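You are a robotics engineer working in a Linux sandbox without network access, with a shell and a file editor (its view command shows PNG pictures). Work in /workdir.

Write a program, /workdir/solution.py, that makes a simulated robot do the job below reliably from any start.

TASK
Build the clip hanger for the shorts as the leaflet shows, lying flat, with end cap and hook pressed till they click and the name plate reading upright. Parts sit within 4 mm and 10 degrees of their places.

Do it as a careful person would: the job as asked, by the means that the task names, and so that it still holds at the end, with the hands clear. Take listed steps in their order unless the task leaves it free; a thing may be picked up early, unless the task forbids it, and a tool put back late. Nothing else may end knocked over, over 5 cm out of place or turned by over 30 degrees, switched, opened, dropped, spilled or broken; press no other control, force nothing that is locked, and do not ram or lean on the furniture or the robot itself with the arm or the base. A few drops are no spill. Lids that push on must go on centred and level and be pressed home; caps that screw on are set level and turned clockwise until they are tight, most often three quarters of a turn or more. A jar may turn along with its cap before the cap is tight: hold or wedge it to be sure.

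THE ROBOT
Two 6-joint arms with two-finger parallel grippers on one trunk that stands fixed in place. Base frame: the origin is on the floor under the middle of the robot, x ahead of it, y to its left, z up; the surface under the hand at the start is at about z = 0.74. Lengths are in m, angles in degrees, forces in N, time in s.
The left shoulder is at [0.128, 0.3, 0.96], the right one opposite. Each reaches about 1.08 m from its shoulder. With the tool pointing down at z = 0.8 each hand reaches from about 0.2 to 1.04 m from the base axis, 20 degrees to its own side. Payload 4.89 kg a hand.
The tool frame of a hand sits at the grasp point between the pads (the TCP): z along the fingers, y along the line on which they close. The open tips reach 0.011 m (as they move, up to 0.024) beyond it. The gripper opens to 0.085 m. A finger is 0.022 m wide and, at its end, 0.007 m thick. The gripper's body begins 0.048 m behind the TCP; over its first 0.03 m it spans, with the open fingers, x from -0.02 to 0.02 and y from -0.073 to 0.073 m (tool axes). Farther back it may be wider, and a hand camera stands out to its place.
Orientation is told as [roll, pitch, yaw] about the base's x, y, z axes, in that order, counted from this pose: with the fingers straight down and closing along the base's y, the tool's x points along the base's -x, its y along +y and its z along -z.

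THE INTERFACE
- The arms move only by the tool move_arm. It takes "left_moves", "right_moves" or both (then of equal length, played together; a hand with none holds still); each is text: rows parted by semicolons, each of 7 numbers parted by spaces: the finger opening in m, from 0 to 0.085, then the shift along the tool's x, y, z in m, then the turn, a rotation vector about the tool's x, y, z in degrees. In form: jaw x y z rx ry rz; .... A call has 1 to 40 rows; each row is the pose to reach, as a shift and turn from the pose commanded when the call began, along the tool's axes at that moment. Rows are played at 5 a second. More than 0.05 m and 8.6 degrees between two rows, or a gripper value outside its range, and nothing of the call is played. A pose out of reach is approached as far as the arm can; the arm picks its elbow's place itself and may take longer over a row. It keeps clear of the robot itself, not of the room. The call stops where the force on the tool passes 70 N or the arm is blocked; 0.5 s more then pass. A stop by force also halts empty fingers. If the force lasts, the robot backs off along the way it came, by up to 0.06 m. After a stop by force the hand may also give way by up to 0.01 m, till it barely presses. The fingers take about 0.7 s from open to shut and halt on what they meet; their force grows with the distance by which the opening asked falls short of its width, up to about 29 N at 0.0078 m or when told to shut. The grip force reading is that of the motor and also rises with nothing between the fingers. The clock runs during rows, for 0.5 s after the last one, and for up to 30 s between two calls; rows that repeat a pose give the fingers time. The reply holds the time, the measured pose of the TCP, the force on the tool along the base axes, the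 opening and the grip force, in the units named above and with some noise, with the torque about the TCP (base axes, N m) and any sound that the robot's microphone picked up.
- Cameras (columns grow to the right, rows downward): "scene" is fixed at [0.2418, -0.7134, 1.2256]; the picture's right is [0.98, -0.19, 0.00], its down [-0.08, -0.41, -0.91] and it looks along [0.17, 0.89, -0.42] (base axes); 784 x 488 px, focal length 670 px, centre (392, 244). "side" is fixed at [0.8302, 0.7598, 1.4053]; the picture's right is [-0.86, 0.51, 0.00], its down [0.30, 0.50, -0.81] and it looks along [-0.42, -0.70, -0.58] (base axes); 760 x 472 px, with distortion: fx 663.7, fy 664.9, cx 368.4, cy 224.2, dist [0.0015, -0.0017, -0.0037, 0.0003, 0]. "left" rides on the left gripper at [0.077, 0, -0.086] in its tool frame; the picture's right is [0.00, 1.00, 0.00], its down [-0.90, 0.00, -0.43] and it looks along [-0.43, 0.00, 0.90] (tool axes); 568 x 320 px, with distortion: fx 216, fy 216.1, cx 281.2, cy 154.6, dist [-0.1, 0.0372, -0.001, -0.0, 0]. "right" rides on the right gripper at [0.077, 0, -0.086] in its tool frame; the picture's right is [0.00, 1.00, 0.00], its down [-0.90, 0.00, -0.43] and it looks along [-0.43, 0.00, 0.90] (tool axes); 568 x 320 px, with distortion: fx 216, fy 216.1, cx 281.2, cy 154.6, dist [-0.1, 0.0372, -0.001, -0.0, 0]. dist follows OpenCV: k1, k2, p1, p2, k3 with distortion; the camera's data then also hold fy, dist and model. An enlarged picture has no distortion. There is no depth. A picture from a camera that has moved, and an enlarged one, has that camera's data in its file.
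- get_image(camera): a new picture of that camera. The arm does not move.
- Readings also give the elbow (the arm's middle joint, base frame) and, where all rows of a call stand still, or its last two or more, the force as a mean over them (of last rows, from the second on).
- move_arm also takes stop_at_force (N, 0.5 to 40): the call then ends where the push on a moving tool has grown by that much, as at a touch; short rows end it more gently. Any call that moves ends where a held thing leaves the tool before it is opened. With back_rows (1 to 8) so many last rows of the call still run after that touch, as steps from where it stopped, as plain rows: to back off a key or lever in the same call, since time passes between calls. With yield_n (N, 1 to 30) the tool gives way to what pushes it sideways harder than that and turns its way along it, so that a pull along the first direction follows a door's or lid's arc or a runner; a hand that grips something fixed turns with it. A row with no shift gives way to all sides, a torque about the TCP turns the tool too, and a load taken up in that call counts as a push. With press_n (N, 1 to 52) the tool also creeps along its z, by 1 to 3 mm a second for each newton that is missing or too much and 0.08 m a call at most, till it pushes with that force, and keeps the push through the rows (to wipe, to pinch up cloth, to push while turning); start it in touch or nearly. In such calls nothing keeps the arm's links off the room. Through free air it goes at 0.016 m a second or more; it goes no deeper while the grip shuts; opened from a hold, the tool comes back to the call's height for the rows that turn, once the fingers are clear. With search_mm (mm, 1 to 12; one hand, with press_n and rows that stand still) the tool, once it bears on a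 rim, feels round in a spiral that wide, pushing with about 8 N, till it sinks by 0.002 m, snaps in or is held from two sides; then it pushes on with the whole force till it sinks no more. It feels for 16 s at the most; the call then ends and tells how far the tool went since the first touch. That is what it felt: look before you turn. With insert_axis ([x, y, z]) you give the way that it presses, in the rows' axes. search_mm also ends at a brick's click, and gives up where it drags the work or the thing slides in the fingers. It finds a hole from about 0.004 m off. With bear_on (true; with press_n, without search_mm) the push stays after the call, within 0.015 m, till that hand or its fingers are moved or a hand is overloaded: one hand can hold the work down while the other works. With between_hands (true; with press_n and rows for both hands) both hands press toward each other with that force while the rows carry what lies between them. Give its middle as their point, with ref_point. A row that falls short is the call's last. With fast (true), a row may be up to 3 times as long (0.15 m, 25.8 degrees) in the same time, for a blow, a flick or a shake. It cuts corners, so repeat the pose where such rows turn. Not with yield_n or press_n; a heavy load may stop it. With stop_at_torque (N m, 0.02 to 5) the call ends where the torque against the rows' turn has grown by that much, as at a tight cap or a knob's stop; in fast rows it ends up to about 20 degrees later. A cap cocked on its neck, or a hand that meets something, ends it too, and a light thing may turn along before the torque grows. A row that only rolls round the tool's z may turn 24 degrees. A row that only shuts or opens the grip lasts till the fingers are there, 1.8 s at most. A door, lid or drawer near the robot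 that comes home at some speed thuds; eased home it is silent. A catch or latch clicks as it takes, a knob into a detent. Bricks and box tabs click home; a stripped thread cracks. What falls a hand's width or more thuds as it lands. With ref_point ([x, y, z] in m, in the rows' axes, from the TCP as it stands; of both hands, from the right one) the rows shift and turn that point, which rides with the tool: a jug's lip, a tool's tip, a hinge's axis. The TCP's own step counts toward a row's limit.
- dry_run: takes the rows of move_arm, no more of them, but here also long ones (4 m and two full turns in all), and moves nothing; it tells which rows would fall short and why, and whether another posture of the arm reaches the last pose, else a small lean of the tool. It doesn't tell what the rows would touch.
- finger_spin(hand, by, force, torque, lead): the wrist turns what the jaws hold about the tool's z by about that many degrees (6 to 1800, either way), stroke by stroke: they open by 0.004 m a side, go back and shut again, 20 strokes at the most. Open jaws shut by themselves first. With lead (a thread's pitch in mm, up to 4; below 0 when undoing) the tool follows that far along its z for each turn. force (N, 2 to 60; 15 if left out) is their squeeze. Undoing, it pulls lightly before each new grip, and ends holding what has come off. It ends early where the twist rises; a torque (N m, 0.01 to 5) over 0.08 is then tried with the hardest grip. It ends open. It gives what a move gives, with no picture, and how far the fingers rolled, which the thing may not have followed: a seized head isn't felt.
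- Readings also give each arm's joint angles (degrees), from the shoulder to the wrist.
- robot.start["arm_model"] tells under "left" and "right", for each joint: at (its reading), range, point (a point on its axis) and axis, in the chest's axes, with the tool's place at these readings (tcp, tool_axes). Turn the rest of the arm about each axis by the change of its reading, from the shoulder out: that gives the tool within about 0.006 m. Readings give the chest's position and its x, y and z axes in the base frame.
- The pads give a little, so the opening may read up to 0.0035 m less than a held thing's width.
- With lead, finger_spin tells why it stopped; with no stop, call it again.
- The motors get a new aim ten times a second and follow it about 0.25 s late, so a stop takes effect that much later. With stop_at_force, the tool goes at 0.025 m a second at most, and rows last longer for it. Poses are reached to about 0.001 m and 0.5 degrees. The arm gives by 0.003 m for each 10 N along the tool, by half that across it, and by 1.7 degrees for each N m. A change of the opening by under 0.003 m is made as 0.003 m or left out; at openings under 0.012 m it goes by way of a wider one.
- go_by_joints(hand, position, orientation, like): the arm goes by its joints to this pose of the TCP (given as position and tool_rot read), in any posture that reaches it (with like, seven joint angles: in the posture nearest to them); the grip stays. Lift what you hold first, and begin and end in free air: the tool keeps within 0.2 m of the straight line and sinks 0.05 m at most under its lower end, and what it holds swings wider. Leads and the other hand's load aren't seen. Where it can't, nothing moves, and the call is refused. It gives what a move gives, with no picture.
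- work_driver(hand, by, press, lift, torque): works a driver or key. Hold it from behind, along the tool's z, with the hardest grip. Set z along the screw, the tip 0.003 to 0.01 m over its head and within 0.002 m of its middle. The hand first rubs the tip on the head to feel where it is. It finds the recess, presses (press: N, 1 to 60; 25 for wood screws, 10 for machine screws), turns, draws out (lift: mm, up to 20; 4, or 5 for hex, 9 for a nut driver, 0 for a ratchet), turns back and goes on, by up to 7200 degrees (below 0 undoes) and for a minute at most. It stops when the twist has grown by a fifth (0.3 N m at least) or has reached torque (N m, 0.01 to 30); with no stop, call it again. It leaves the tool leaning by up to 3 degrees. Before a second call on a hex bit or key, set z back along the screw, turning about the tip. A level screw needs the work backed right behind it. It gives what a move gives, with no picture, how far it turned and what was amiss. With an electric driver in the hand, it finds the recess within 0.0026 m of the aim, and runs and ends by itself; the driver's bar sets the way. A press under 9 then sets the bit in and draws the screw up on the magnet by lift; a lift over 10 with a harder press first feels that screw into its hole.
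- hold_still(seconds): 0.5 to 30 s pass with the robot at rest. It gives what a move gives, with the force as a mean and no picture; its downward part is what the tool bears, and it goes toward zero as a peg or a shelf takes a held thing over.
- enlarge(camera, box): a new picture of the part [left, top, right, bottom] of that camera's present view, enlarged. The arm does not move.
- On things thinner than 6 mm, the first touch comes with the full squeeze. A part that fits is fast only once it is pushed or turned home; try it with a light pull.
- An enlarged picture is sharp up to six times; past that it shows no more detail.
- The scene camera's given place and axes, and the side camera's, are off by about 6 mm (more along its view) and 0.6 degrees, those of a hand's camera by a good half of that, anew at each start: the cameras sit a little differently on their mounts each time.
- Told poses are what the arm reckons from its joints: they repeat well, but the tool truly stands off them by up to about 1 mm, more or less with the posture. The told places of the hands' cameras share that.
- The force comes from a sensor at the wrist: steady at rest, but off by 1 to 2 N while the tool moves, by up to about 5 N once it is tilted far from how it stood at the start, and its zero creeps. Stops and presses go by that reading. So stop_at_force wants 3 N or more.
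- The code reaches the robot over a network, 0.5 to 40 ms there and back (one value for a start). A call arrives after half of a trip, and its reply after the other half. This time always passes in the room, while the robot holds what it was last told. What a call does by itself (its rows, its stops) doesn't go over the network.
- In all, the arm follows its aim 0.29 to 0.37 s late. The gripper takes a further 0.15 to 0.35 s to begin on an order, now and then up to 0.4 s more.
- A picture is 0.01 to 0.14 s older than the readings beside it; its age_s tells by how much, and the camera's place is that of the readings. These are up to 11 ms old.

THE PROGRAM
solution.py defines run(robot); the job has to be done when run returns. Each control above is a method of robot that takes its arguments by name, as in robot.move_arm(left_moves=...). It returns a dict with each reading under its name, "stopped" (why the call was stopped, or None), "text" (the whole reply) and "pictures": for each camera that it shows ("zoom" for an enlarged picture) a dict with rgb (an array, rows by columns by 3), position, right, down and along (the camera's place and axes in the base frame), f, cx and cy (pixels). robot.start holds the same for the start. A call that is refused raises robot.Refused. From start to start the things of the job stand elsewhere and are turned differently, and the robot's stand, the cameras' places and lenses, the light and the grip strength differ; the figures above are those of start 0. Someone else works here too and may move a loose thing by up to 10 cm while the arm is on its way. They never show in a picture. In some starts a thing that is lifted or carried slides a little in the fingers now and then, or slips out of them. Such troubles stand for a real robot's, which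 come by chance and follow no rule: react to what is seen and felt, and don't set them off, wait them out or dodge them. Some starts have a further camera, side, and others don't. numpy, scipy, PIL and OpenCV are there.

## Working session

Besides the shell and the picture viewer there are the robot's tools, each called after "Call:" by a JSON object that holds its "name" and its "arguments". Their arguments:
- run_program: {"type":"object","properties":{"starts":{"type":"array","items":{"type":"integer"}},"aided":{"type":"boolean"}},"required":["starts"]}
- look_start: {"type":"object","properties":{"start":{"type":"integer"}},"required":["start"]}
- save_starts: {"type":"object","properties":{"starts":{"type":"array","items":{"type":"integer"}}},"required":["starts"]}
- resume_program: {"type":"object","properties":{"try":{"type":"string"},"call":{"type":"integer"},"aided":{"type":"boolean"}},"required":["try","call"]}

Start 0 reads:
t: 0.0
left_position: [0.4783, 0.5036, 1.0623]
left_tool_rot: [0.0, 0.0, -0.1]
left_force: [0.0, 0.0, 0.0]
left_torque: [0.0, 0.0, 0.0]
left_width: 0.0851
left_finger_force: 0.0
left_joint angles: [-29.6, -10.9, 0.0, 111.6, 100.7, 90.0, -29.7]
left_elbow: [-0.0059, 0.3739, 1.3769]
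right_position: [0.5603, 0.0181, 0.9979]
right_tool_rot: [0.0, -0.1, 0.0]
right_force: [0.0, 0.0, 0.0]
right_torque: [0.0, 0.0, 0.0]
right_width: 0.0851
right_finger_force: 0.2
right_joint angles: [29.6, 24.2, 0.0, 81.8, 106.0, 90.0, 29.5]
right_elbow: [0.208, -0.3281, 1.3481]
chest position: [-0.0, 0.0001, 0.9599]
chest axes: [[1.0, 0.0, 0.0], [0.0, 1.0, 0.0], [0.0, 0.0, 1.0]]
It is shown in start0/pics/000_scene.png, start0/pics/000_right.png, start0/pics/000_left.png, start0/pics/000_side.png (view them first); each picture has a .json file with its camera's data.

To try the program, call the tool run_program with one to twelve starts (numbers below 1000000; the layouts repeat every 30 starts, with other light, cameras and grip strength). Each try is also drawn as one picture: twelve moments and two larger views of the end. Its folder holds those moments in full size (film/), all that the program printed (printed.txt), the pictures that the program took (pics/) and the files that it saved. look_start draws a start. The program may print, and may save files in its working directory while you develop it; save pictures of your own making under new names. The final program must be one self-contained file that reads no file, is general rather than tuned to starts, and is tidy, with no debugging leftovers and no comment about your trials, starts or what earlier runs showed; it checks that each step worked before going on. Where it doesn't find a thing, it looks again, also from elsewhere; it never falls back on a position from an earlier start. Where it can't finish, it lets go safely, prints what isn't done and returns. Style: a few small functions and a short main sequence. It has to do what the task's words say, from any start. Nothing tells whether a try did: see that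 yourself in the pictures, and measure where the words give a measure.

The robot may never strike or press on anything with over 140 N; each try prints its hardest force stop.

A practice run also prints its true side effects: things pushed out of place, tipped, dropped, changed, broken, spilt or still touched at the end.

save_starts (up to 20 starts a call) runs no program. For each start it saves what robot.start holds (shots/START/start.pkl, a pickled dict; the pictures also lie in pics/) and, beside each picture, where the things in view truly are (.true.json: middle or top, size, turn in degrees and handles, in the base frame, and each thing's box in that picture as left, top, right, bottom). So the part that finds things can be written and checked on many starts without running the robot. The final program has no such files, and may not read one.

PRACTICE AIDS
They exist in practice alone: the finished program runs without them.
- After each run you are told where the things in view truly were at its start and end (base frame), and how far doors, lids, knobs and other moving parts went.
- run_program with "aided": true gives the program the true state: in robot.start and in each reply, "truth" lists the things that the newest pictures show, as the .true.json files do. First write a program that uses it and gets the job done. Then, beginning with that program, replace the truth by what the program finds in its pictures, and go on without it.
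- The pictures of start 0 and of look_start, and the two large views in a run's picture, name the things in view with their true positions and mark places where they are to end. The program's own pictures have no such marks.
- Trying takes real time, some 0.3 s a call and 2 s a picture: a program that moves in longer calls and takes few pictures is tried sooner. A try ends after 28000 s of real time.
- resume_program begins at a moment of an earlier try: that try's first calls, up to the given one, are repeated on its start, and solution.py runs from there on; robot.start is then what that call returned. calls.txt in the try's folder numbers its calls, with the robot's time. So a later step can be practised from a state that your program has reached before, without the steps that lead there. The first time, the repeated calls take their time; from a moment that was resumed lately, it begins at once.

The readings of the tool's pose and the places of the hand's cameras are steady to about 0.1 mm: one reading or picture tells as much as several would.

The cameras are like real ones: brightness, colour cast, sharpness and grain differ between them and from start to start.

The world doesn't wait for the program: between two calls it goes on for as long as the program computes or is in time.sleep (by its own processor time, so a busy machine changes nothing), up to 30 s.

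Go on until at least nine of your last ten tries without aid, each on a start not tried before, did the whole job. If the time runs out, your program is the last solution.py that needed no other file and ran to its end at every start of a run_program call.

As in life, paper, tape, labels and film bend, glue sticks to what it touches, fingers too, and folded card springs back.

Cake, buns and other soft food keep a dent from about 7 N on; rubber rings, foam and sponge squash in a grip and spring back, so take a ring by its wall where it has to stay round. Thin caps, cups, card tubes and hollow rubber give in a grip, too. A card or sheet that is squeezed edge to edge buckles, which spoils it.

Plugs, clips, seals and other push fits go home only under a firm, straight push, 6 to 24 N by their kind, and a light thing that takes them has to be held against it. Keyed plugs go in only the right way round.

```bash
cd /workdir; ls -laR . | head -50; for f in start0/pics/*.json; do echo $f; cat $f; echo; done; nproc; python3 --version
```

```text
.:
total 16
drwxr-xr-x  4 agent agent 4096 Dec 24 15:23 .
drwxr-xr-x 22 root  root  4096 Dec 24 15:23 ..
drwxr-xr-x  2 agent agent 4096 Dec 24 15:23 pics
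drwxr-xr-x  3 agent agent 4096 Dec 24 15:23 start0

./pics:
total 8
drwxr-xr-x 2 agent agent 4096 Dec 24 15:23 .
drwxr-xr-x 4 agent agent 4096 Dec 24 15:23 ..

./start0:
total 12
drwxr-xr-x 3 agent agent 4096 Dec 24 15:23 .
drwxr-xr-x 4 agent agent 4096 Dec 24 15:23 ..
drwxr-xr-x 2 agent agent 4096 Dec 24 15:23 pics

./start0/pics:
total 1532
drwxr-xr-x 2 agent agent   4096 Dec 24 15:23 .
drwxr-xr-x 3 agent agent   4096 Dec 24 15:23 ..
-rw-r--r-- 1 agent agent    267 Jan  1  1970 000_left.json
-rw-r--r-- 1 agent agent 224496 Jan  1  1970 000_left.png
-rw-r--r-- 1 agent agent    265 Jan  1  1970 000_right.json
-rw-r--r-- 1 agent agent 226126 Jan  1  1970 000_right.png
-rw-r--r-- 1 agent agent    198 Jan  1  1970 000_scene.json
-rw-r--r-- 1 agent agent 537573 Jan  1  1970 000_scene.png
-rw-r--r-- 1 agent agent    272 Jan  1  1970 000_side.json
-rw-r--r-- 1 agent agent 548273 Jan  1  1970 000_side.png
start0/pics/000_left.json
{"position": [0.4017, 0.502, 1.1483], "right": [0.0001, 1.0, 0.0009], "down": [0.9027, -0.0005, 0.4303], "along": [0.4303, 0.0008, -0.9027], "f": 216.0, "cx": 281.2, "cy": 154.6, "fy": 216.1, "dist": [-0.1, 0.0372, -0.001, -0.0, 0], "model": "radial", "age_s": 0.018}
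start0/pics/000_right.json
{"position": [0.4834, 0.0179, 1.084], "right": [-0.0021, 1.0, 0.0009], "down": [0.902, 0.0015, 0.4316], "along": [0.4316, 0.0017, -0.902], "f": 216.0, "cx": 281.2, "cy": 154.6, "fy": 216.1, "dist": [-0.1, 0.0372, -0.001, -0.0, 0], "model": "radial", "age_s": 0.033}
start0/pics/000_scene.json
{"position": [0.2418, -0.7134, 1.2256], "right": [0.9821, -0.1882, 0.0], "down": [-0.0786, -0.4102, -0.9086], "along": [0.171, 0.8924, -0.4176], "f": 670.4, "cx": 392.0, "cy": 244.0, "age_s": 0.088}
start0/pics/000_side.json
{"position": [0.8302, 0.7598, 1.4053], "right": [-0.86, 0.5102, 0.0], "down": [0.296, 0.499, -0.8145], "along": [-0.4156, -0.7005, -0.5802], "f": 663.7, "cx": 368.4, "cy": 224.2, "fy": 664.9, "dist": [0.0015, -0.0017, -0.0037, 0.0003, 0], "model": "radial", "age_s": 0.11}
2
Python 3.13.15
```

View /workdir/start0/pics/000_scene.png

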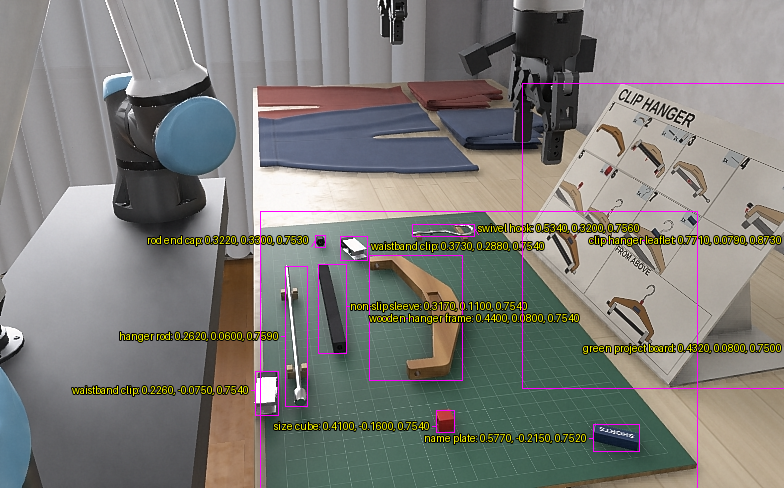

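View /workdir/start0/pics/000_right.png

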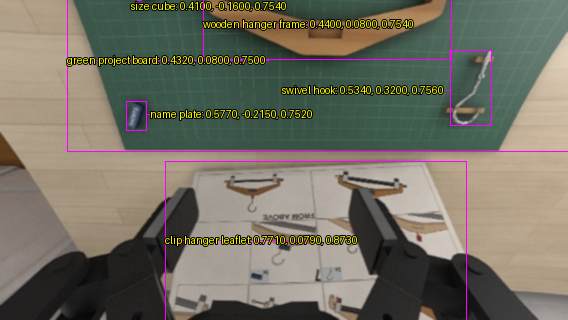

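View /workdir/start0/pics/000_left.png

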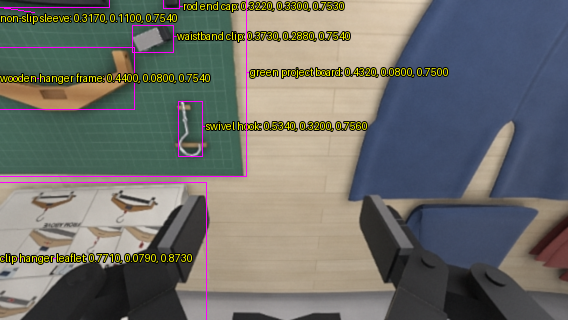

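View /workdir/start0/pics/000_side.png

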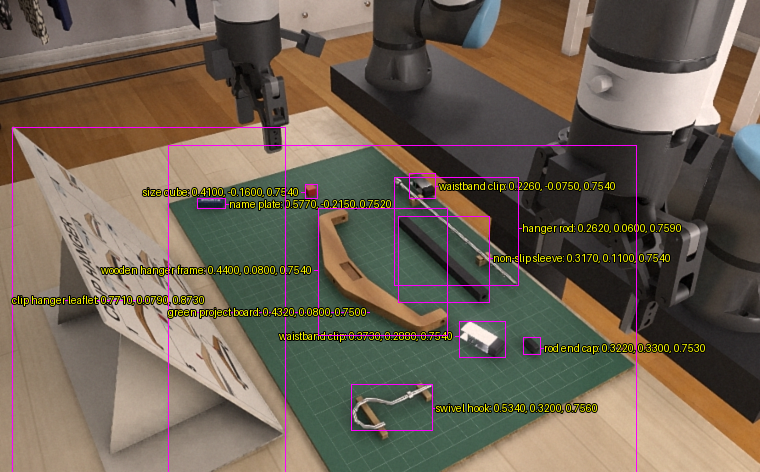

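Call:
{"name": "save_starts", "arguments": {"starts": [0,1,2,3,4,5,6,7,8,9,10,11,12,13,14,15,16,17,18,19]}}

```text
shots/0: start.pkl, pics/000_scene.true.json, pics/000_right.true.json, pics/000_left.true.json, pics/000_side.true.json
shots/1: start.pkl, pics/000_scene.true.json, pics/000_right.true.json, pics/000_left.true.json, pics/000_side.true.json
shots/2: start.pkl, pics/000_scene.true.json, pics/000_right.true.json, pics/000_left.true.json, pics/000_side.true.json
shots/3: start.pkl, pics/000_scene.true.json, pics/000_right.true.json, pics/000_left.true.json, pics/000_side.true.json
shots/4: start.pkl, pics/000_scene.true.json, pics/000_right.true.json, pics/000_left.true.json, pics/000_side.true.json
shots/5: start.pkl, pics/000_scene.true.json, pics/000_right.true.json, pics/000_left.true.json, pics/000_side.true.json
shots/6: start.pkl, pics/000_scene.true.json, pics/000_right.true.json, pics/000_left.true.json, pics/000_side.true.json
shots/7: start.pkl, pics/000_scene.true.json, pics/000_right.true.json, pics/000_left.true.json, pics/000_side.true.json
shots/8: start.pkl, pics/000_scene.true.json, pics/000_right.true.json, pics/000_left.true.json, pics/000_side.true.json
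shots/9: start.pkl, pics/000_scene.true.json, pics/000_right.true.json, pics/000_left.true.json, pics/000_side.true.json
shots/10: start.pkl, pics/000_scene.true.json, pics/000_right.true.json, pics/000_left.true.json, pics/000_side.true.json
shots/11: start.pkl, pics/000_scene.true.json, pics/000_right.true.json, pics/000_left.true.json, pics/000_side.true.json
shots/12: start.pkl, pics/000_scene.true.json, pics/000_right.true.json, pics/000_left.true.json, pics/000_side.true.json
shots/13: start.pkl, pics/000_scene.true.json, pics/000_right.true.json, pics/000_left.true.json, pics/000_side.true.json
shots/14: start.pkl, pics/000_scene.true.json, pics/000_right.true.json, pics/000_left.true.json, pics/000_side.true.json
shots/15: start.pkl, pics/000_scene.true.json, pics/000_right.true.json, pics/000_left.true.json, pics/000_side.true.json
shots/16: start.pkl, pics/000_scene.true.json, pics/000_right.true.json, pics/000_left.true.json, pics/000_side.true.json
shots/17: start.pkl, pics/000_scene.true.json, pics/000_right.true.json, pics/000_left.true.json, pics/000_side.true.json
shots/18: start.pkl, pics/000_scene.true.json, pics/000_right.true.json, pics/000_left.true.json, pics/000_side.true.json
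shots/19: start.pkl, pics/000_scene.true.json, pics/000_right.true.json, pics/000_left.true.json, pics/000_side.true.json
```

```bash
cd /workdir; cat > solution.py <<'EOF'
import numpy as np, pickle
from PIL import Image
def run(robot):
    s = robot.start
    print({k:(v if k not in('pictures',) else list(v)) for k,v in s.items()})
    for i,box in enumerate([[520,80,784,390],[580,80,720,200],[660,110,784,260],[530,160,680,290],[560,240,720,380],[250,210,500,440]]):
        r = robot.enlarge(camera='scene', box=box)
        print(r['text'])
        Image.fromarray(r['pictures']['zoom']['rgb']).save(f'z{i}.png')
EOF
```

```text
(no output)
```

Call:
{"name": "run_program", "arguments": {"starts": [0], "aided": true}}

```text
start 0: the program ran to its end; ended at 2 s after 6 calls; force stops 0; side effects: none; picture: runs/002_start0/film.png
truly, at the start (base frame, m): waistband clip middle [0.373, 0.288, 0.754], turned -163.0 degrees; waistband clip middle [0.226, -0.075, 0.754], turned 176.0 degrees; non-slip sleeve middle [0.317, 0.11, 0.754], turned 178.0 degrees; hanger rod middle [0.262, 0.06, 0.759], turned -180.0 degrees; size cube middle [0.41, -0.16, 0.754], turned -90.0 degrees; name plate middle [0.577, -0.215, 0.752], turned 149.0 degrees; rod end cap middle [0.322, 0.33, 0.753], turned 90.0 degrees; swivel hook middle [0.534, 0.32, 0.756], turned -90.0 degrees; wooden hanger frame middle [0.44, 0.08, 0.754], turned -90.0 degrees; clip hanger leaflet middle [0.771, 0.079, 0.873], turned -87.0 degrees; green project board middle [0.432, 0.08, 0.75], turned -90.0 degrees
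truly, at the end (base frame, m): waistband clip middle [0.373, 0.288, 0.754], turned -163.0 degrees; waistband clip middle [0.226, -0.075, 0.754], turned 176.0 degrees; non-slip sleeve middle [0.317, 0.11, 0.754], turned 178.0 degrees; hanger rod middle [0.262, 0.06, 0.759], turned -180.0 degrees; size cube middle [0.41, -0.16, 0.754], turned -90.0 degrees; name plate middle [0.577, -0.215, 0.752], turned 149.0 degrees; rod end cap middle [0.322, 0.33, 0.753], turned 90.0 degrees; swivel hook middle [0.534, 0.32, 0.756], turned -90.0 degrees; wooden hanger frame middle [0.44, 0.08, 0.754], turned -90.0 degrees; clip hanger leaflet middle [0.771, 0.079, 0.873], turned -87.0 degrees; green project board middle [0.432, 0.08, 0.75], turned -90.0 degrees
758]}, {'name': 'rod end cap', 'centre': [0.322, 0.33, 0.753], 'size': [0.014, 0.016, 0.019], 'yaw': 90.0, 'tilt': 90, 'foot_top_z': [0.746, 0.759]}, {'name': 'swivel hook', 'centre': [0.534, 0.32, 0.756], 'size': [0.047, 0.01, 0.112], 'yaw': -90.0, 'tilt': 90, 'foot_top_z': [0.751, 0.761]}, {'name': 'wooden hanger frame', 'centre': [0.44, 0.08, 0.754], 'size': [0.306, 0.016, 0.1], 'yaw': -90.0, 'tilt': 90, 'foot_top_z': [0.746, 0.762]}, {'name': 'clip hanger leaflet', 'centre': [0.771, 0.079, 0.873], 'size': [0.42, 0.193, 0.265], 'yaw': -87.0, 'tilt': 0, 'foot_top_z': [0.74, 1.005]}, {'name': 'green project board', 'centre': [0.432, 0.08, 0.75], 'size': [0.68, 0.42, 0.02], 'yaw': -90.0, 'tilt': 0, 'foot_top_z': [0.74, 0.76]}], 'pictures': ['scene', 'right', 'left', 'side'], 'arm_model': {'left': {'at': [-29.62, -10.87, 0.0, 111.62, 100.71, 90.02, -29.69], 'range': [[-170.0, 170.0], [-95.0, 112.0], [0.0, 0.0], [2.0, 164.0], [-66.0, 273.0], [-170.0, 170.0], [-175.0, 175.0]], 'point': [[0.06, 0.42, 0.0], [0.1282, 0.3, 0.0], [0.1282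, 0.3, 0.0], [-0.0062, 0.3743, 0.4174], [0.3286, 0.5647, 0.3443], [0.3913, 0.4543, 0.3443], [0.4782, 0.5037, 0.2442]], 'axis': [[0.0, 0.0, -1.0], [-0.4943, 0.8693, 0.0], [0.0, 0.0, 0.0], [-0.4943, 0.8693, 0.0], [0.4943, -0.8693, 0.0], [0.8693, 0.4943, -0.0005], [0.0006, 0.0, 1.0]], 'slides': [False, False, False, False, False, False, False], 'tcp': [0.4781, 0.5037, 0.1022], 'tool_axes': [[-1.0, 0.0012, 0.0006], [0.0012, 1.0, 0.0], [-0.0006, 0.0, -1.0]]}, 'right': {'at': [29.58, 24.21, 0.0, 81.76, 106.02, 90.02, 29.55], 'range': [[-170.0, 170.0], [-95.0, 112.0], [0.0, 0.0], [2.0, 164.0], [-66.0, 273.0], [-170.0, 170.0], [-175.0, 175.0]], 'point': [[0.06, -0.42, 0.0], [-0.0081, -0.3, 0.0], [-0.0081, -0.3, 0.0], [0.2081, -0.3279, 0.3876], [0.5359, -0.1418, 0.2798], [0.4732, -0.0314, 0.2798], [0.5602, 0.018, 0.1798]], 'axis': [[0.0, 0.0, 1.0], [-0.4937, 0.8697, 0.0], [0.0, 0.0, 0.0], [-0.4937, 0.8697, 0.0], [0.4937, -0.8697, 0.0], [-0.8697, -0.4937, -0.0008], [0.0009, 0.0001, -1.0]], 'slides': [False, False, False, False, False, False, False], 'tcp': [0.5603, 0.018, 0.0378], 'tool_axes': [[-1.0, -0.0006, -0.0009], [-0.0006, 1.0, 0.0001], [0.0009, 0.0001, -1.0]]}}}
1.57 times; it has an f, cx and cy of its own
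4.07 times; it has an f, cx and cy of its own
3.25 times; it has an f, cx and cy of its own
3.75 times; it has an f, cx and cy of its own
3.49 times; it has an f, cx and cy of its own
2.12 times; it has an f, cx and cy of its own
```

```bash
cd /workdir; ls -R runs/002_start0; cat shots/0/pics/000_scene.true.json; echo; python3 - <<'EOF'
import pickle
s=pickle.load(open('shots/0/start.pkl','rb'))
for k,v in s.items():
    if k not in('pictures','arm_model'): print(k,v)
print({k:v for k,v in s['pictures']['left'].items() if k!='rgb'})
EOF
```

```text
runs/002_start0:
calls.txt
film
film.png
pics
printed.txt
solution.py
z0.png
z1.png
z2.png
z3.png
z4.png
z5.png

runs/002_start0/film:
00_0s.png
01_0s.png
02_0s.png
03_0s.png
04_0s.png
05_0s.png
06_2s.png
07_2s.png
08_2s.png
09_2s.png
10_2s.png
11_2s.png

runs/002_start0/pics:
000_left.json
000_left.png
000_right.json
000_right.png
000_scene.json
000_scene.png
000_side.json
000_side.png
001_zoom.json
001_zoom.png
002_zoom.json
002_zoom.png
003_zoom.json
003_zoom.png
004_zoom.json
004_zoom.png
005_zoom.json
005_zoom.png
006_zoom.json
006_zoom.png
{"time_s": 0.0, "things": [{"name": "waistband clip", "centre": [0.373, 0.288, 0.754], "size": [0.022, 0.058, 0.016], "yaw": -163.0, "tilt": 0, "foot_top_z": [0.746, 0.762], "box": [340, 236, 367, 260]}, {"name": "waistband clip", "centre": [0.226, -0.075, 0.754], "size": [0.022, 0.058, 0.016], "yaw": 176.0, "tilt": 0, "foot_top_z": [0.746, 0.762], "box": [255, 371, 278, 415]}, {"name": "non-slip sleeve", "centre": [0.317, 0.11, 0.754], "size": [0.016, 0.016, 0.222], "yaw": 178.0, "tilt": 90, "foot_top_z": [0.746, 0.762], "box": [318, 264, 346, 353]}, {"name": "hanger rod", "centre": [0.262, 0.06, 0.759], "size": [0.014, 0.014, 0.335], "yaw": -180.0, "tilt": 90, "foot_top_z": [0.752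, 0.766], "box": [285, 266, 307, 406]}, {"name": "size cube", "centre": [0.41, -0.16, 0.754], "size": [0.016, 0.016, 0.016], "yaw": -90.0, "tilt": 90, "foot_top_z": [0.746, 0.762], "box": [436, 410, 454, 432]}, {"name": "name plate", "centre": [0.577, -0.215, 0.752], "size": [0.044, 0.015, 0.012], "yaw": 149.0, "tilt": 0, "foot_top_z": [0.746, 0.758], "box": [593, 424, 639, 451]}, {"name": "rod end cap", "centre": [0.322, 0.33, 0.753], "size": [0.014, 0.016, 0.019], "yaw": 90.0, "tilt": 90, "foot_top_z": [0.746, 0.759], "box": [315, 235, 325, 247]}, {"name": "swivel hook", "centre": [0.534, 0.32, 0.756], "size": [0.047, 0.01, 0.112], "yaw": -90.0, "tilt": 90, "foot_top_z": [0.751, 0.761], "box": [412, 224, 474, 236]}, {"name": "wooden hanger frame", "centre": [0.44, 0.08, 0.754], "size": [0.306, 0.016, 0.1], "yaw": -90.0, "tilt": 90, "foot_top_z": [0.746, 0.762], "box": [369, 255, 462, 380]}, {"name": "clip hanger leaflet", "centre": [0.771, 0.079, 0.873], "size": [0.42, 0.193, 0.265], "yaw": -87.0, "tilt": 0, "foot_top_z": [0.74, 1.005], "box": [522, 83, 784, 388]}, {"name": "green project board", "centre": [0.432, 0.08, 0.75], "size": [0.68, 0.42, 0.02], "yaw": -90.0, "tilt": 0, "foot_top_z": [0.74, 0.76], "box": [260, 211, 697, 488]}]}
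stopped None
text t: 0.0
left_position: [0.4783, 0.5036, 1.0623]
left_tool_rot: [0.0, 0.0, -0.1]
left_force: [0.0, 0.0, 0.0]
left_torque: [0.0, 0.0, 0.0]
left_width: 0.0851
left_finger_force: 0.0
left_joint angles: [-29.6, -10.9, 0.0, 111.6, 100.7, 90.0, -29.7]
left_elbow: [-0.0059, 0.3739, 1.3769]
right_position: [0.5603, 0.0181, 0.9979]
right_tool_rot: [0.0, -0.1, 0.0]
right_force: [0.0, 0.0, 0.0]
right_torque: [0.0, 0.0, 0.0]
right_width: 0.0851
right_finger_force: 0.2
right_joint angles: [29.6, 24.2, 0.0, 81.8, 106.0, 90.0, 29.5]
right_elbow: [0.208, -0.3281, 1.3481]
chest position: [-0.0, 0.0001, 0.9599]
chest axes: [[1.0, 0.0, 0.0], [0.0, 1.0, 0.0], [0.0, 0.0, 1.0]]
t 0.0
left_position [0.4783, 0.5036, 1.0623]
left_tool_rot [0.0, 0.0, -0.1]
left_force [0.0, 0.0, 0.0]
left_torque [0.0, 0.0, 0.0]
left_width 0.0851
left_finger_force 0.0
left_joint angles [-29.6, -10.9, 0.0, 111.6, 100.7, 90.0, -29.7]
left_elbow [-0.0059, 0.3739, 1.3769]
right_position [0.5603, 0.0181, 0.9979]
right_tool_rot [0.0, -0.1, 0.0]
right_force [0.0, 0.0, 0.0]
right_torque [0.0, 0.0, 0.0]
right_width 0.0851
right_finger_force 0.2
right_joint angles [29.6, 24.2, 0.0, 81.8, 106.0, 90.0, 29.5]
right_elbow [0.208, -0.3281, 1.3481]
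chest position [-0.0, 0.0001, 0.9599]
chest axes [[1.0, 0.0, 0.0], [0.0, 1.0, 0.0], [0.0, 0.0, 1.0]]
{'position': array([0.4017, 0.502 , 1.1483]), 'right': array([1.e-04, 1.e+00, 9.e-04]), 'down': array([ 9.027e-01, -5.000e-04,  4.303e-01]), 'along': array([ 4.303e-01,  8.000e-04, -9.027e-01]), 'f': 216.0, 'cx': 281.2, 'cy': 154.6, 'fy': 216.1, 'dist': array([-0.1   ,  0.0372, -0.001 , -0.    ,  0.    ]), 'model': 'radial', 'age_s': 0.018}
```

View /workdir/runs/002_start0/z0.png

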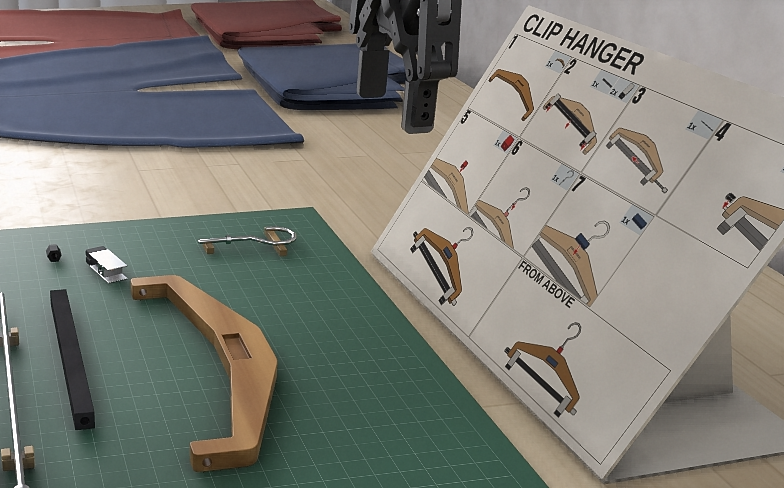

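View /workdir/runs/002_start0/z5.png

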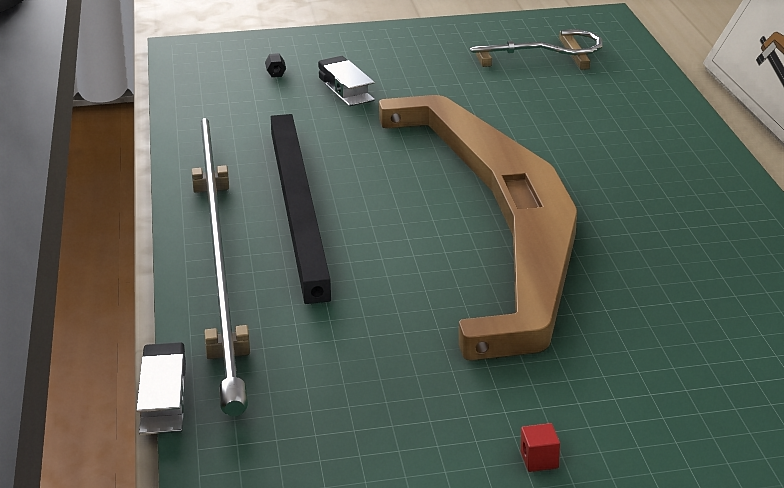

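```bash
cd /workdir; cat > lib0.py <<'EOF'
import numpy as np, pickle, json
from PIL import Image
from scipy.spatial.transform import Rotation as Rot
R0 = np.diag([-1.,1.,-1.])
def rpy(r,p,y): return Rot.from_euler('xyz',[r,p,y],degrees=True).as_matrix()@R0
class Arm:
    def __init__(s, robot, name):
        s.robot=robot; s.name=name; s.p=np.array(robot.start[name+'_position'],float); s.R=rpy(*robot.start[name+'_tool_rot']); s.jaw=0.085
    def go(s,p,R=None,jaw=None,step=0.045,**kw):
        p=np.array(p,float); R=s.R if R is None else R; jaw=s.jaw if jaw is None else jaw
        d=s.R.T@(p-s.p); rv=Rot.from_matrix(s.R.T@R).as_rotvec(degrees=True)
        n=int(max(1,np.ceil(np.linalg.norm(d)/step),np.ceil(np.linalg.norm(rv)/8)))
        rows=[[jaw,*(d*k/n),*(rv*k/n)] for k in list(range(1,n+1))+[n,n]]
        r=s.robot.move_arm(**{s.name+'_moves':';'.join(' '.join('%.5f'%v for v in row) for row in rows)},**kw)
        s.p=p;s.R=R;s.jaw=jaw
        return r
def save(r,name,cam='zoom'):
    pic=r['pictures'][cam]
    Image.fromarray(pic['rgb']).save(name+'.png')
    pickle.dump(pic,open(name+'.pkl','wb'))
EOF
cat lib0.py > solution.py; cat >> solution.py <<'EOF'
def run(robot):
    R=Arm(robot,'right')
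    r=R.go([0.56,0.08,1.02],rpy(0,-25,0)); print(r['text'], r['pictures'].keys())
    r=robot.get_image(camera='right'); save(r,'a0','right'); print(r['text'])
    r=R.go([0.60,0.08,1.03],rpy(0,-5,0)); print(r['text'])
    r=robot.get_image(camera='right'); save(r,'a1','right')
    r=R.go([0.58,0.08,0.9],rpy(0,-40,0)); print(r['text'])
    r=robot.get_image(camera='right'); save(r,'a2','right')
    r=R.go([0.64,0.08,1.0],rpy(0,-45,0)); print(r['text'])
    r=robot.get_image(camera='right'); save(r,'a3','right')
    r=R.go([0.64,0.08,1.08],rpy(0,-10,0)); print(r['text'])
    r=robot.get_image(camera='right'); save(r,'a4','right')
EOF
```

```text
(no output)
```

Call:
{"name": "run_program", "arguments": {"starts": [0], "aided": true}}

```text
start 0: the program ran to its end; ended at 10 s after 10 calls; force stops 0; side effects: none; picture: runs/003_start0/film.png
truly, at the start (base frame, m): waistband clip middle [0.373, 0.288, 0.754], turned -163.0 degrees; waistband clip middle [0.226, -0.075, 0.754], turned 176.0 degrees; non-slip sleeve middle [0.317, 0.11, 0.754], turned 178.0 degrees; hanger rod middle [0.262, 0.06, 0.759], turned -180.0 degrees; size cube middle [0.41, -0.16, 0.754], turned -90.0 degrees; name plate middle [0.577, -0.215, 0.752], turned 149.0 degrees; rod end cap middle [0.322, 0.33, 0.753], turned 90.0 degrees; swivel hook middle [0.534, 0.32, 0.756], turned -90.0 degrees; wooden hanger frame middle [0.44, 0.08, 0.754], turned -90.0 degrees; clip hanger leaflet middle [0.771, 0.079, 0.873], turned -87.0 degrees; green project board middle [0.432, 0.08, 0.75], turned -90.0 degrees
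truly, at the end (base frame, m): waistband clip middle [0.373, 0.288, 0.754], turned -163.0 degrees; waistband clip middle [0.226, -0.075, 0.754], turned 176.0 degrees; non-slip sleeve middle [0.317, 0.11, 0.754], turned 178.0 degrees; hanger rod middle [0.262, 0.06, 0.759], turned -180.0 degrees; size cube middle [0.41, -0.16, 0.754], turned -90.0 degrees; name plate middle [0.577, -0.215, 0.752], turned 149.0 degrees; rod end cap middle [0.322, 0.33, 0.753], turned 90.0 degrees; swivel hook middle [0.534, 0.32, 0.756], turned -90.0 degrees; clip hanger leaflet middle [0.771, 0.079, 0.873], turned -87.0 degrees; wooden hanger frame middle [0.44, 0.08, 0.754], turned -90.0 degrees; green project board middle [0.432, 0.08, 0.75], turned -90.0 degrees
est axes: [[1.0, 0.0, 0.0], [0.0, 1.0, 0.0], [0.0, 0.0, 1.0]]
t: 6.0
left_position: [0.4783, 0.5037, 1.0623]
left_tool_rot: [0.0, 0.0, -0.1]
left_force: [0.0, -0.1, 0.6]
left_mean force: [0.01, -0.06, 0.44]
left_torque: [0.01, 0.0, 0.0]
left_width: 0.0851
left_finger_force: 0.1
left_joint angles: [-29.6, -10.9, 0.0, 111.6, 100.7, 90.0, -29.7]
left_elbow: [-0.0059, 0.3739, 1.3769]
right_position: [0.5795, 0.0799, 0.9]
right_tool_rot: [0.0, -40.0, 0.3]
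right_force: [1.1, -0.2, -0.1]
right_mean force: [0.87, -0.39, 0.28]
right_torque: [0.05, 0.13, 0.0]
right_width: 0.0851
right_finger_force: 0.0
right_joint angles: [41.4, 34.7, 0.0, 100.3, 167.3, 115.0, 33.8]
right_elbow: [0.2368, -0.2549, 1.309]
right joints allow a turn about the tool's z of: [140.0, -210.0]
chest position: [-0.0, 0.0001, 0.9599]
chest axes: [[1.0, 0.0, 0.0], [0.0, 1.0, 0.0], [0.0, 0.0, 1.0]]
t: 7.9
left_position: [0.4784, 0.5036, 1.0623]
left_tool_rot: [0.0, 0.0, -0.1]
left_force: [0.2, -0.1, 0.6]
left_mean force: [-0.02, -0.12, 0.49]
left_torque: [0.0, 0.03, -0.01]
left_width: 0.0851
left_finger_force: 0.1
left_joint angles: [-29.6, -10.9, 0.0, 111.6, 100.7, 90.0, -29.7]
left_elbow: [-0.0059, 0.3739, 1.3769]
right_position: [0.6401, 0.0794, 0.9996]
right_tool_rot: [-0.1, -44.9, 0.2]
right_force: [0.4, 0.0, -0.8]
right_mean force: [1.02, -0.15, -0.41]
right_torque: [0.01, 0.0, -0.03]
right_width: 0.0851
right_finger_force: 0.0
right_joint angles: [38.7, 31.6, 0.0, 91.1, 160.7, 116.1, 29.4]
right_elbow: [0.23, -0.2749, 1.322]
right joints allow a turn about the tool's z of: [140.0, -200.0]
chest position: [-0.0, 0.0001, 0.9599]
chest axes: [[1.0, 0.0, 0.0], [0.0, 1.0, 0.0], [0.0, 0.0, 1.0]]
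t: 10.1
left_position: [0.4784, 0.5036, 1.0623]
left_tool_rot: [0.0, 0.0, -0.1]
left_force: [0.0, -0.1, 0.3]
left_mean force: [-0.04, -0.15, 0.45]
left_torque: [0.01, 0.0, 0.0]
left_width: 0.0851
left_finger_force: 0.0
left_joint angles: [-29.6, -10.9, 0.0, 111.6, 100.7, 90.0, -29.7]
left_elbow: [-0.0059, 0.3739, 1.3769]
right_position: [0.6401, 0.0802, 1.0798]
right_tool_rot: [0.1, -9.9, 0.0]
right_force: [0.4, 0.2, -0.5]
right_mean force: [-0.39, -0.05, -0.34]
right_torque: [-0.02, 0.06, -0.02]
right_width: 0.0851
right_finger_force: 0.1
right_joint angles: [32.4, 33.0, 0.0, 58.9, 100.3, 95.2, 32.0]
right_elbow: [0.2519, -0.2899, 1.316]
right joints allow a turn about the tool's z of: [140.0, -200.0]
chest position: [-0.0, 0.0001, 0.9599]
chest axes: [[1.0, 0.0, 0.0], [0.0, 1.0, 0.0], [0.0, 0.0, 1.0]]
```

```bash
cd /workdir; head -c 1500 runs/003_start0/printed.txt; python3 - <<'EOF'
from PIL import Image
ims=[Image.open(f'runs/003_start0/a{i}.png').rotate(180) for i in range(5)]
W=Image.new('RGB',(568*2,320*3))
for i,m in enumerate(ims): W.paste(m,((i%2)*568,(i//2)*320))
W.save('pics/m.png')
EOF
```

```text
t: 1.9
left_position: [0.4782, 0.5037, 1.0623]
left_tool_rot: [0.0, 0.0, -0.1]
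left_force: [-0.3, -0.1, 0.3]
left_mean force: [-0.01, -0.08, 0.2]
left_torque: [0.02, -0.04, 0.0]
left_width: 0.0851
left_finger_force: 0.1
left_joint angles: [-29.6, -10.9, 0.0, 111.6, 100.7, 90.0, -29.7]
left_elbow: [-0.0059, 0.3739, 1.3769]
right_position: [0.56, 0.0804, 1.0196]
right_tool_rot: [0.0, -24.9, 0.0]
right_force: [0.1, -0.6, -0.4]
right_mean force: [0.59, -0.32, -0.11]
right_torque: [0.09, 0.0, 0.03]
right_width: 0.0851
right_finger_force: 0.1
right_joint angles: [39.4, 23.1, 0.0, 88.6, 131.5, 105.4, 36.6]
right_elbow: [0.1851, -0.309, 1.3512]
right joints allow a turn about the tool's z of: [130.0, -210.0]
chest position: [-0.0, 0.0001, 0.9599]
chest axes: [[1.0, 0.0, 0.0], [0.0, 1.0, 0.0], [0.0, 0.0, 1.0]] dict_keys([])
taken
t: 3.8
left_position: [0.4784, 0.5036, 1.0623]
left_tool_rot: [0.0, 0.0, -0.1]
left_force: [0.0, -0.1, 0.5]
left_mean force: [0.07, -0.15, 0.49]
left_torque: [0.02, -0.01, 0.0]
left_width: 0.0851
left_finger_force: 0.0
left_joint angles: [-29.6, -10.9, 0.0, 111.6, 100.7, 90.0, -29.7]
left_elbow: [-0.0059, 0.3739, 1.3769]
right_position: [0.5997, 0.0797, 1.0298]
right_tool_rot: [0.1, -5.2, 0.0]
right_force: [0.6, 0.1, 0.0]
right_mean force: [0.0, -0.16, -0.19]
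right_torque: [-0.02, 0.1, 0.0]
right_width: 0.0851
right_finger_force: 0.0
right_joint angles: [33.2, 31.1, 0.0, 67.8, 103.3, 92.8, 33.1]
right_elbow: [0.24, -0.294, 1.324]
right joints allow a turn abo
```

View /workdir/pics/m.png

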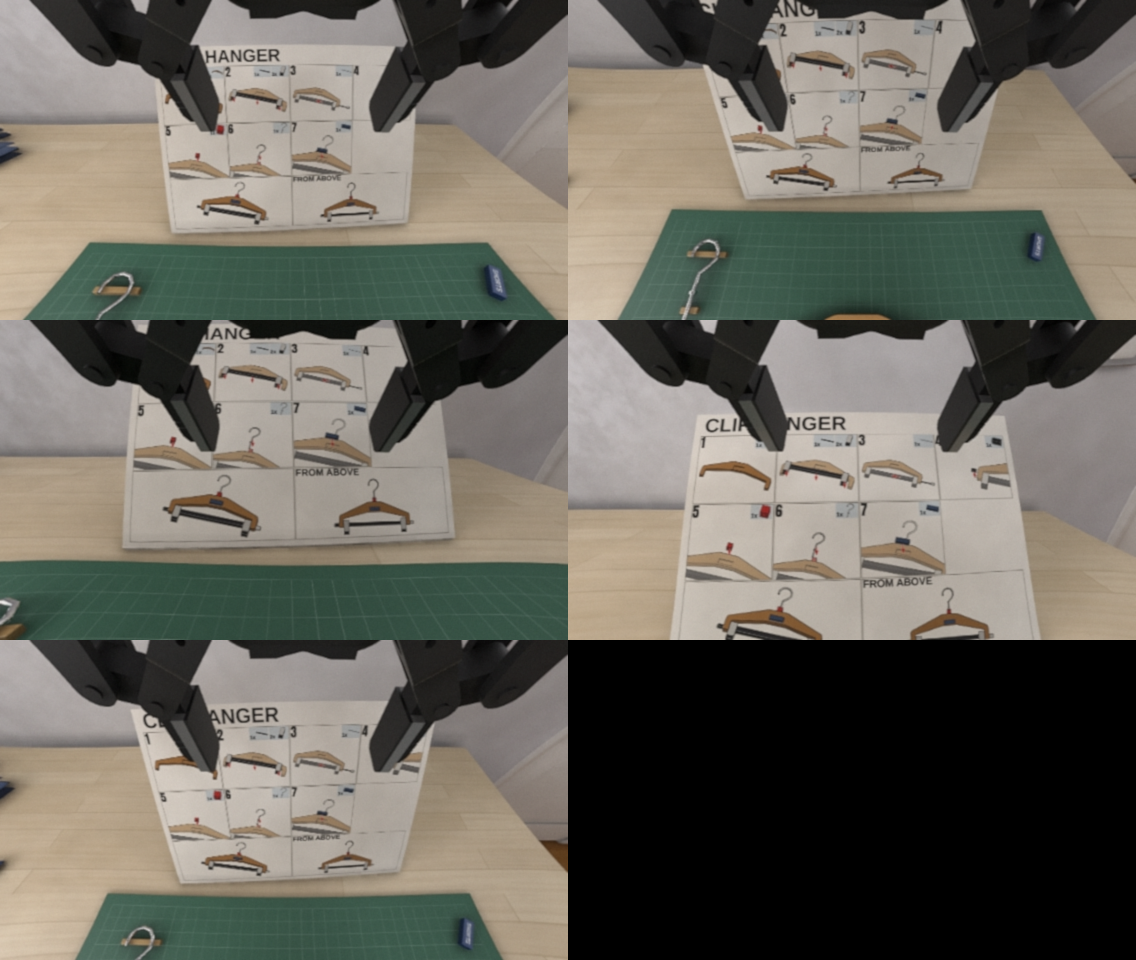

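```bash
cd /workdir; cat lib0.py > solution.py; cat >> solution.py <<'EOF'
def zoom_at(robot,cam,P,name,half=48):
    pic=robot.get_image(camera=cam)['pictures'][cam]
    d=np.array(P)-pic['position']; z=d@pic['along']; x=d@pic['right']/z; y=d@pic['down']/z
    r2=x*x+y*y; k=1+pic['dist'][0]*r2+pic['dist'][1]*r2*r2
    u=pic['cx']+pic['f']*x*k; v=pic['cy']+pic['f']*y*k
    Image.fromarray(pic['rgb']).save(name+'_full.png')
    b=[max(0,u-half*1.5),max(0,v-half),min(568,u+half*1.5),min(320,v+half)]
    r=robot.enlarge(camera=cam,box=[int(q) for q in b]); print(name,b,r['text'],r['pictures']['zoom']['rgb'].shape); save(r,name)
def run(robot):
    R=Arm(robot,'right')
    r=R.go([0.64,0.08,1.0],rpy(0,-45,0))
    def bx(x0,y0,x1,y1): return [568-x1,320-y1,568-x0,320-y0]
    for i,b in enumerate([(120,105,300,190),(280,105,460,190),(110,175,290,265),(200,175,390,265)]):
        save(robot.enlarge(camera='right',box=bx(*b)),f'l{i}')
    r=R.go([0.62,0.08,0.92],rpy(0,-45,0))
    save(robot.get_image(camera='right'),'l4','right')
    for i,b in enumerate([(100,150,290,290),(280,150,470,290)]):
        save(robot.enlarge(camera='right',box=bx(*b)),f'l{5+i}')
    r=R.go([0.55,0.08,0.92],rpy(0,0,0))
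    for n,P in dict(plate=[0.577,-0.215,0.752],cube=[0.41,-0.16,0.754],clip2=[0.226,-0.075,0.754],head=[0.262,-0.1,0.759],fr=[0.46,0.08,0.754],cap=[0.322,0.33,0.753],clip1=[0.373,0.288,0.754],hook=[0.534,0.32,0.756]).items():
        if n=='cap':
            pass
        R.go([max(P[0]+0.04,0.3),P[1] if P[1]<0.25 else P[1],0.82],rpy(0,0,0))
        zoom_at(robot,'right',P,n,half=48 if n!='hook' else 100)
EOF
```

```text
(no output)
```

Call:
{"name": "run_program", "arguments": {"starts": [0], "aided": true}}

```text
start 0: the program ran to its end; ended at 26 s after 34 calls; force stops 0; side effects: none; picture: runs/004_start0/film.png
truly, at the start (base frame, m): waistband clip middle [0.373, 0.288, 0.754], turned -163.0 degrees; waistband clip middle [0.226, -0.075, 0.754], turned 176.0 degrees; non-slip sleeve middle [0.317, 0.11, 0.754], turned 178.0 degrees; hanger rod middle [0.262, 0.06, 0.759], turned -180.0 degrees; size cube middle [0.41, -0.16, 0.754], turned -90.0 degrees; name plate middle [0.577, -0.215, 0.752], turned 149.0 degrees; rod end cap middle [0.322, 0.33, 0.753], turned 90.0 degrees; swivel hook middle [0.534, 0.32, 0.756], turned -90.0 degrees; wooden hanger frame middle [0.44, 0.08, 0.754], turned -90.0 degrees; clip hanger leaflet middle [0.771, 0.079, 0.873], turned -87.0 degrees; green project board middle [0.432, 0.08, 0.75], turned -90.0 degrees
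truly, at the end (base frame, m): waistband clip middle [0.373, 0.288, 0.754], turned -163.0 degrees; waistband clip middle [0.226, -0.075, 0.754], turned 176.0 degrees; non-slip sleeve middle [0.317, 0.11, 0.754], turned 178.0 degrees; hanger rod middle [0.262, 0.06, 0.759], turned -180.0 degrees; size cube middle [0.41, -0.16, 0.754], turned -90.0 degrees; name plate middle [0.577, -0.215, 0.752], turned 149.0 degrees; rod end cap middle [0.322, 0.33, 0.753], turned 90.0 degrees; swivel hook middle [0.534, 0.32, 0.756], turned -90.0 degrees; wooden hanger frame middle [0.44, 0.08, 0.754], turned -90.0 degrees; green project board middle [0.432, 0.08, 0.75], turned -90.0 degrees; clip hanger leaflet middle [0.771, 0.079, 0.873], turned -87.0 degrees
plate [np.float64(208.9545802128402), np.float64(61.25136913383156), np.float64(352.9545802128402), np.float64(157.25136913383156)] 3.24 times; it has an f, cx and cy of its own (319, 568, 3)
cube [np.float64(209.24887300716279), np.float64(62.19426312464863), np.float64(353.2488730071628), np.float64(158.19426312464861)] 3.24 times; it has an f, cx and cy of its own (319, 568, 3)
clip2 [np.float64(209.32374283696294), np.float64(10.977030543730109), np.float64(353.32374283696294), np.float64(106.97703054373011)] 3.11 times; it has an f, cx and cy of its own (319, 568, 3)
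head [np.float64(208.94902513056343), np.float64(63.69315104249128), np.float64(352.9490251305634), np.float64(159.69315104249128)] 3.24 times; it has an f, cx and cy of its own (319, 568, 3)
fr [np.float64(209.631470961045), np.float64(62.661547436927805), np.float64(353.631470961045), np.float64(158.6615474369278)] 3.24 times; it has an f, cx and cy of its own (319, 568, 3)
cap [np.float64(209.43308733459133), np.float64(62.70000147603878), np.float64(353.43308733459133), np.float64(158.70000147603878)] 3.24 times; it has an f, cx and cy of its own (319, 568, 3)
clip1 [np.float64(209.91757006226703), np.float64(61.91181411782229), np.float64(353.91757006226703), np.float64(157.9118141178223)] 3.24 times; it has an f, cx and cy of its own (319, 568, 3)
hook [np.float64(131.42326184292745), np.float64(10.923899854638137), np.float64(431.42326184292745), np.float64(210.92389985463814)] 1.50 times; it has an f, cx and cy of its own (319, 568, 3)
```

```bash
cd /workdir; cat > mont.py <<'EOF'
import sys
from PIL import Image
def mont(files,out,cols=2,rot=0,scale=1):
    ims=[Image.open(f).convert('RGB').rotate(rot) for f in files]
    ims=[m.resize((int(m.width*scale),int(m.height*scale)),Image.LANCZOS) for m in ims]
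    w=max(m.width for m in ims);h=max(m.height for m in ims)
    W=Image.new('RGB',(w*cols,h*((len(ims)+cols-1)//cols)))
    for i,m in enumerate(ims): W.paste(m,((i%cols)*w,(i//cols)*h))
    W.save(out)
if __name__=='__main__':
    mont(sys.argv[5:],sys.argv[1],int(sys.argv[2]),int(sys.argv[3]),float(sys.argv[4]))
EOF
d=runs/004_start0; python3 mont.py pics/m.png 2 180 1.3 $d/l{0,1,2,3,5,6}.png; python3 mont.py pics/m2.png 2 180 1.2 $d/{plate,cube,clip2,head,fr,cap,clip1,hook}.png
```

```text
(no output)
```

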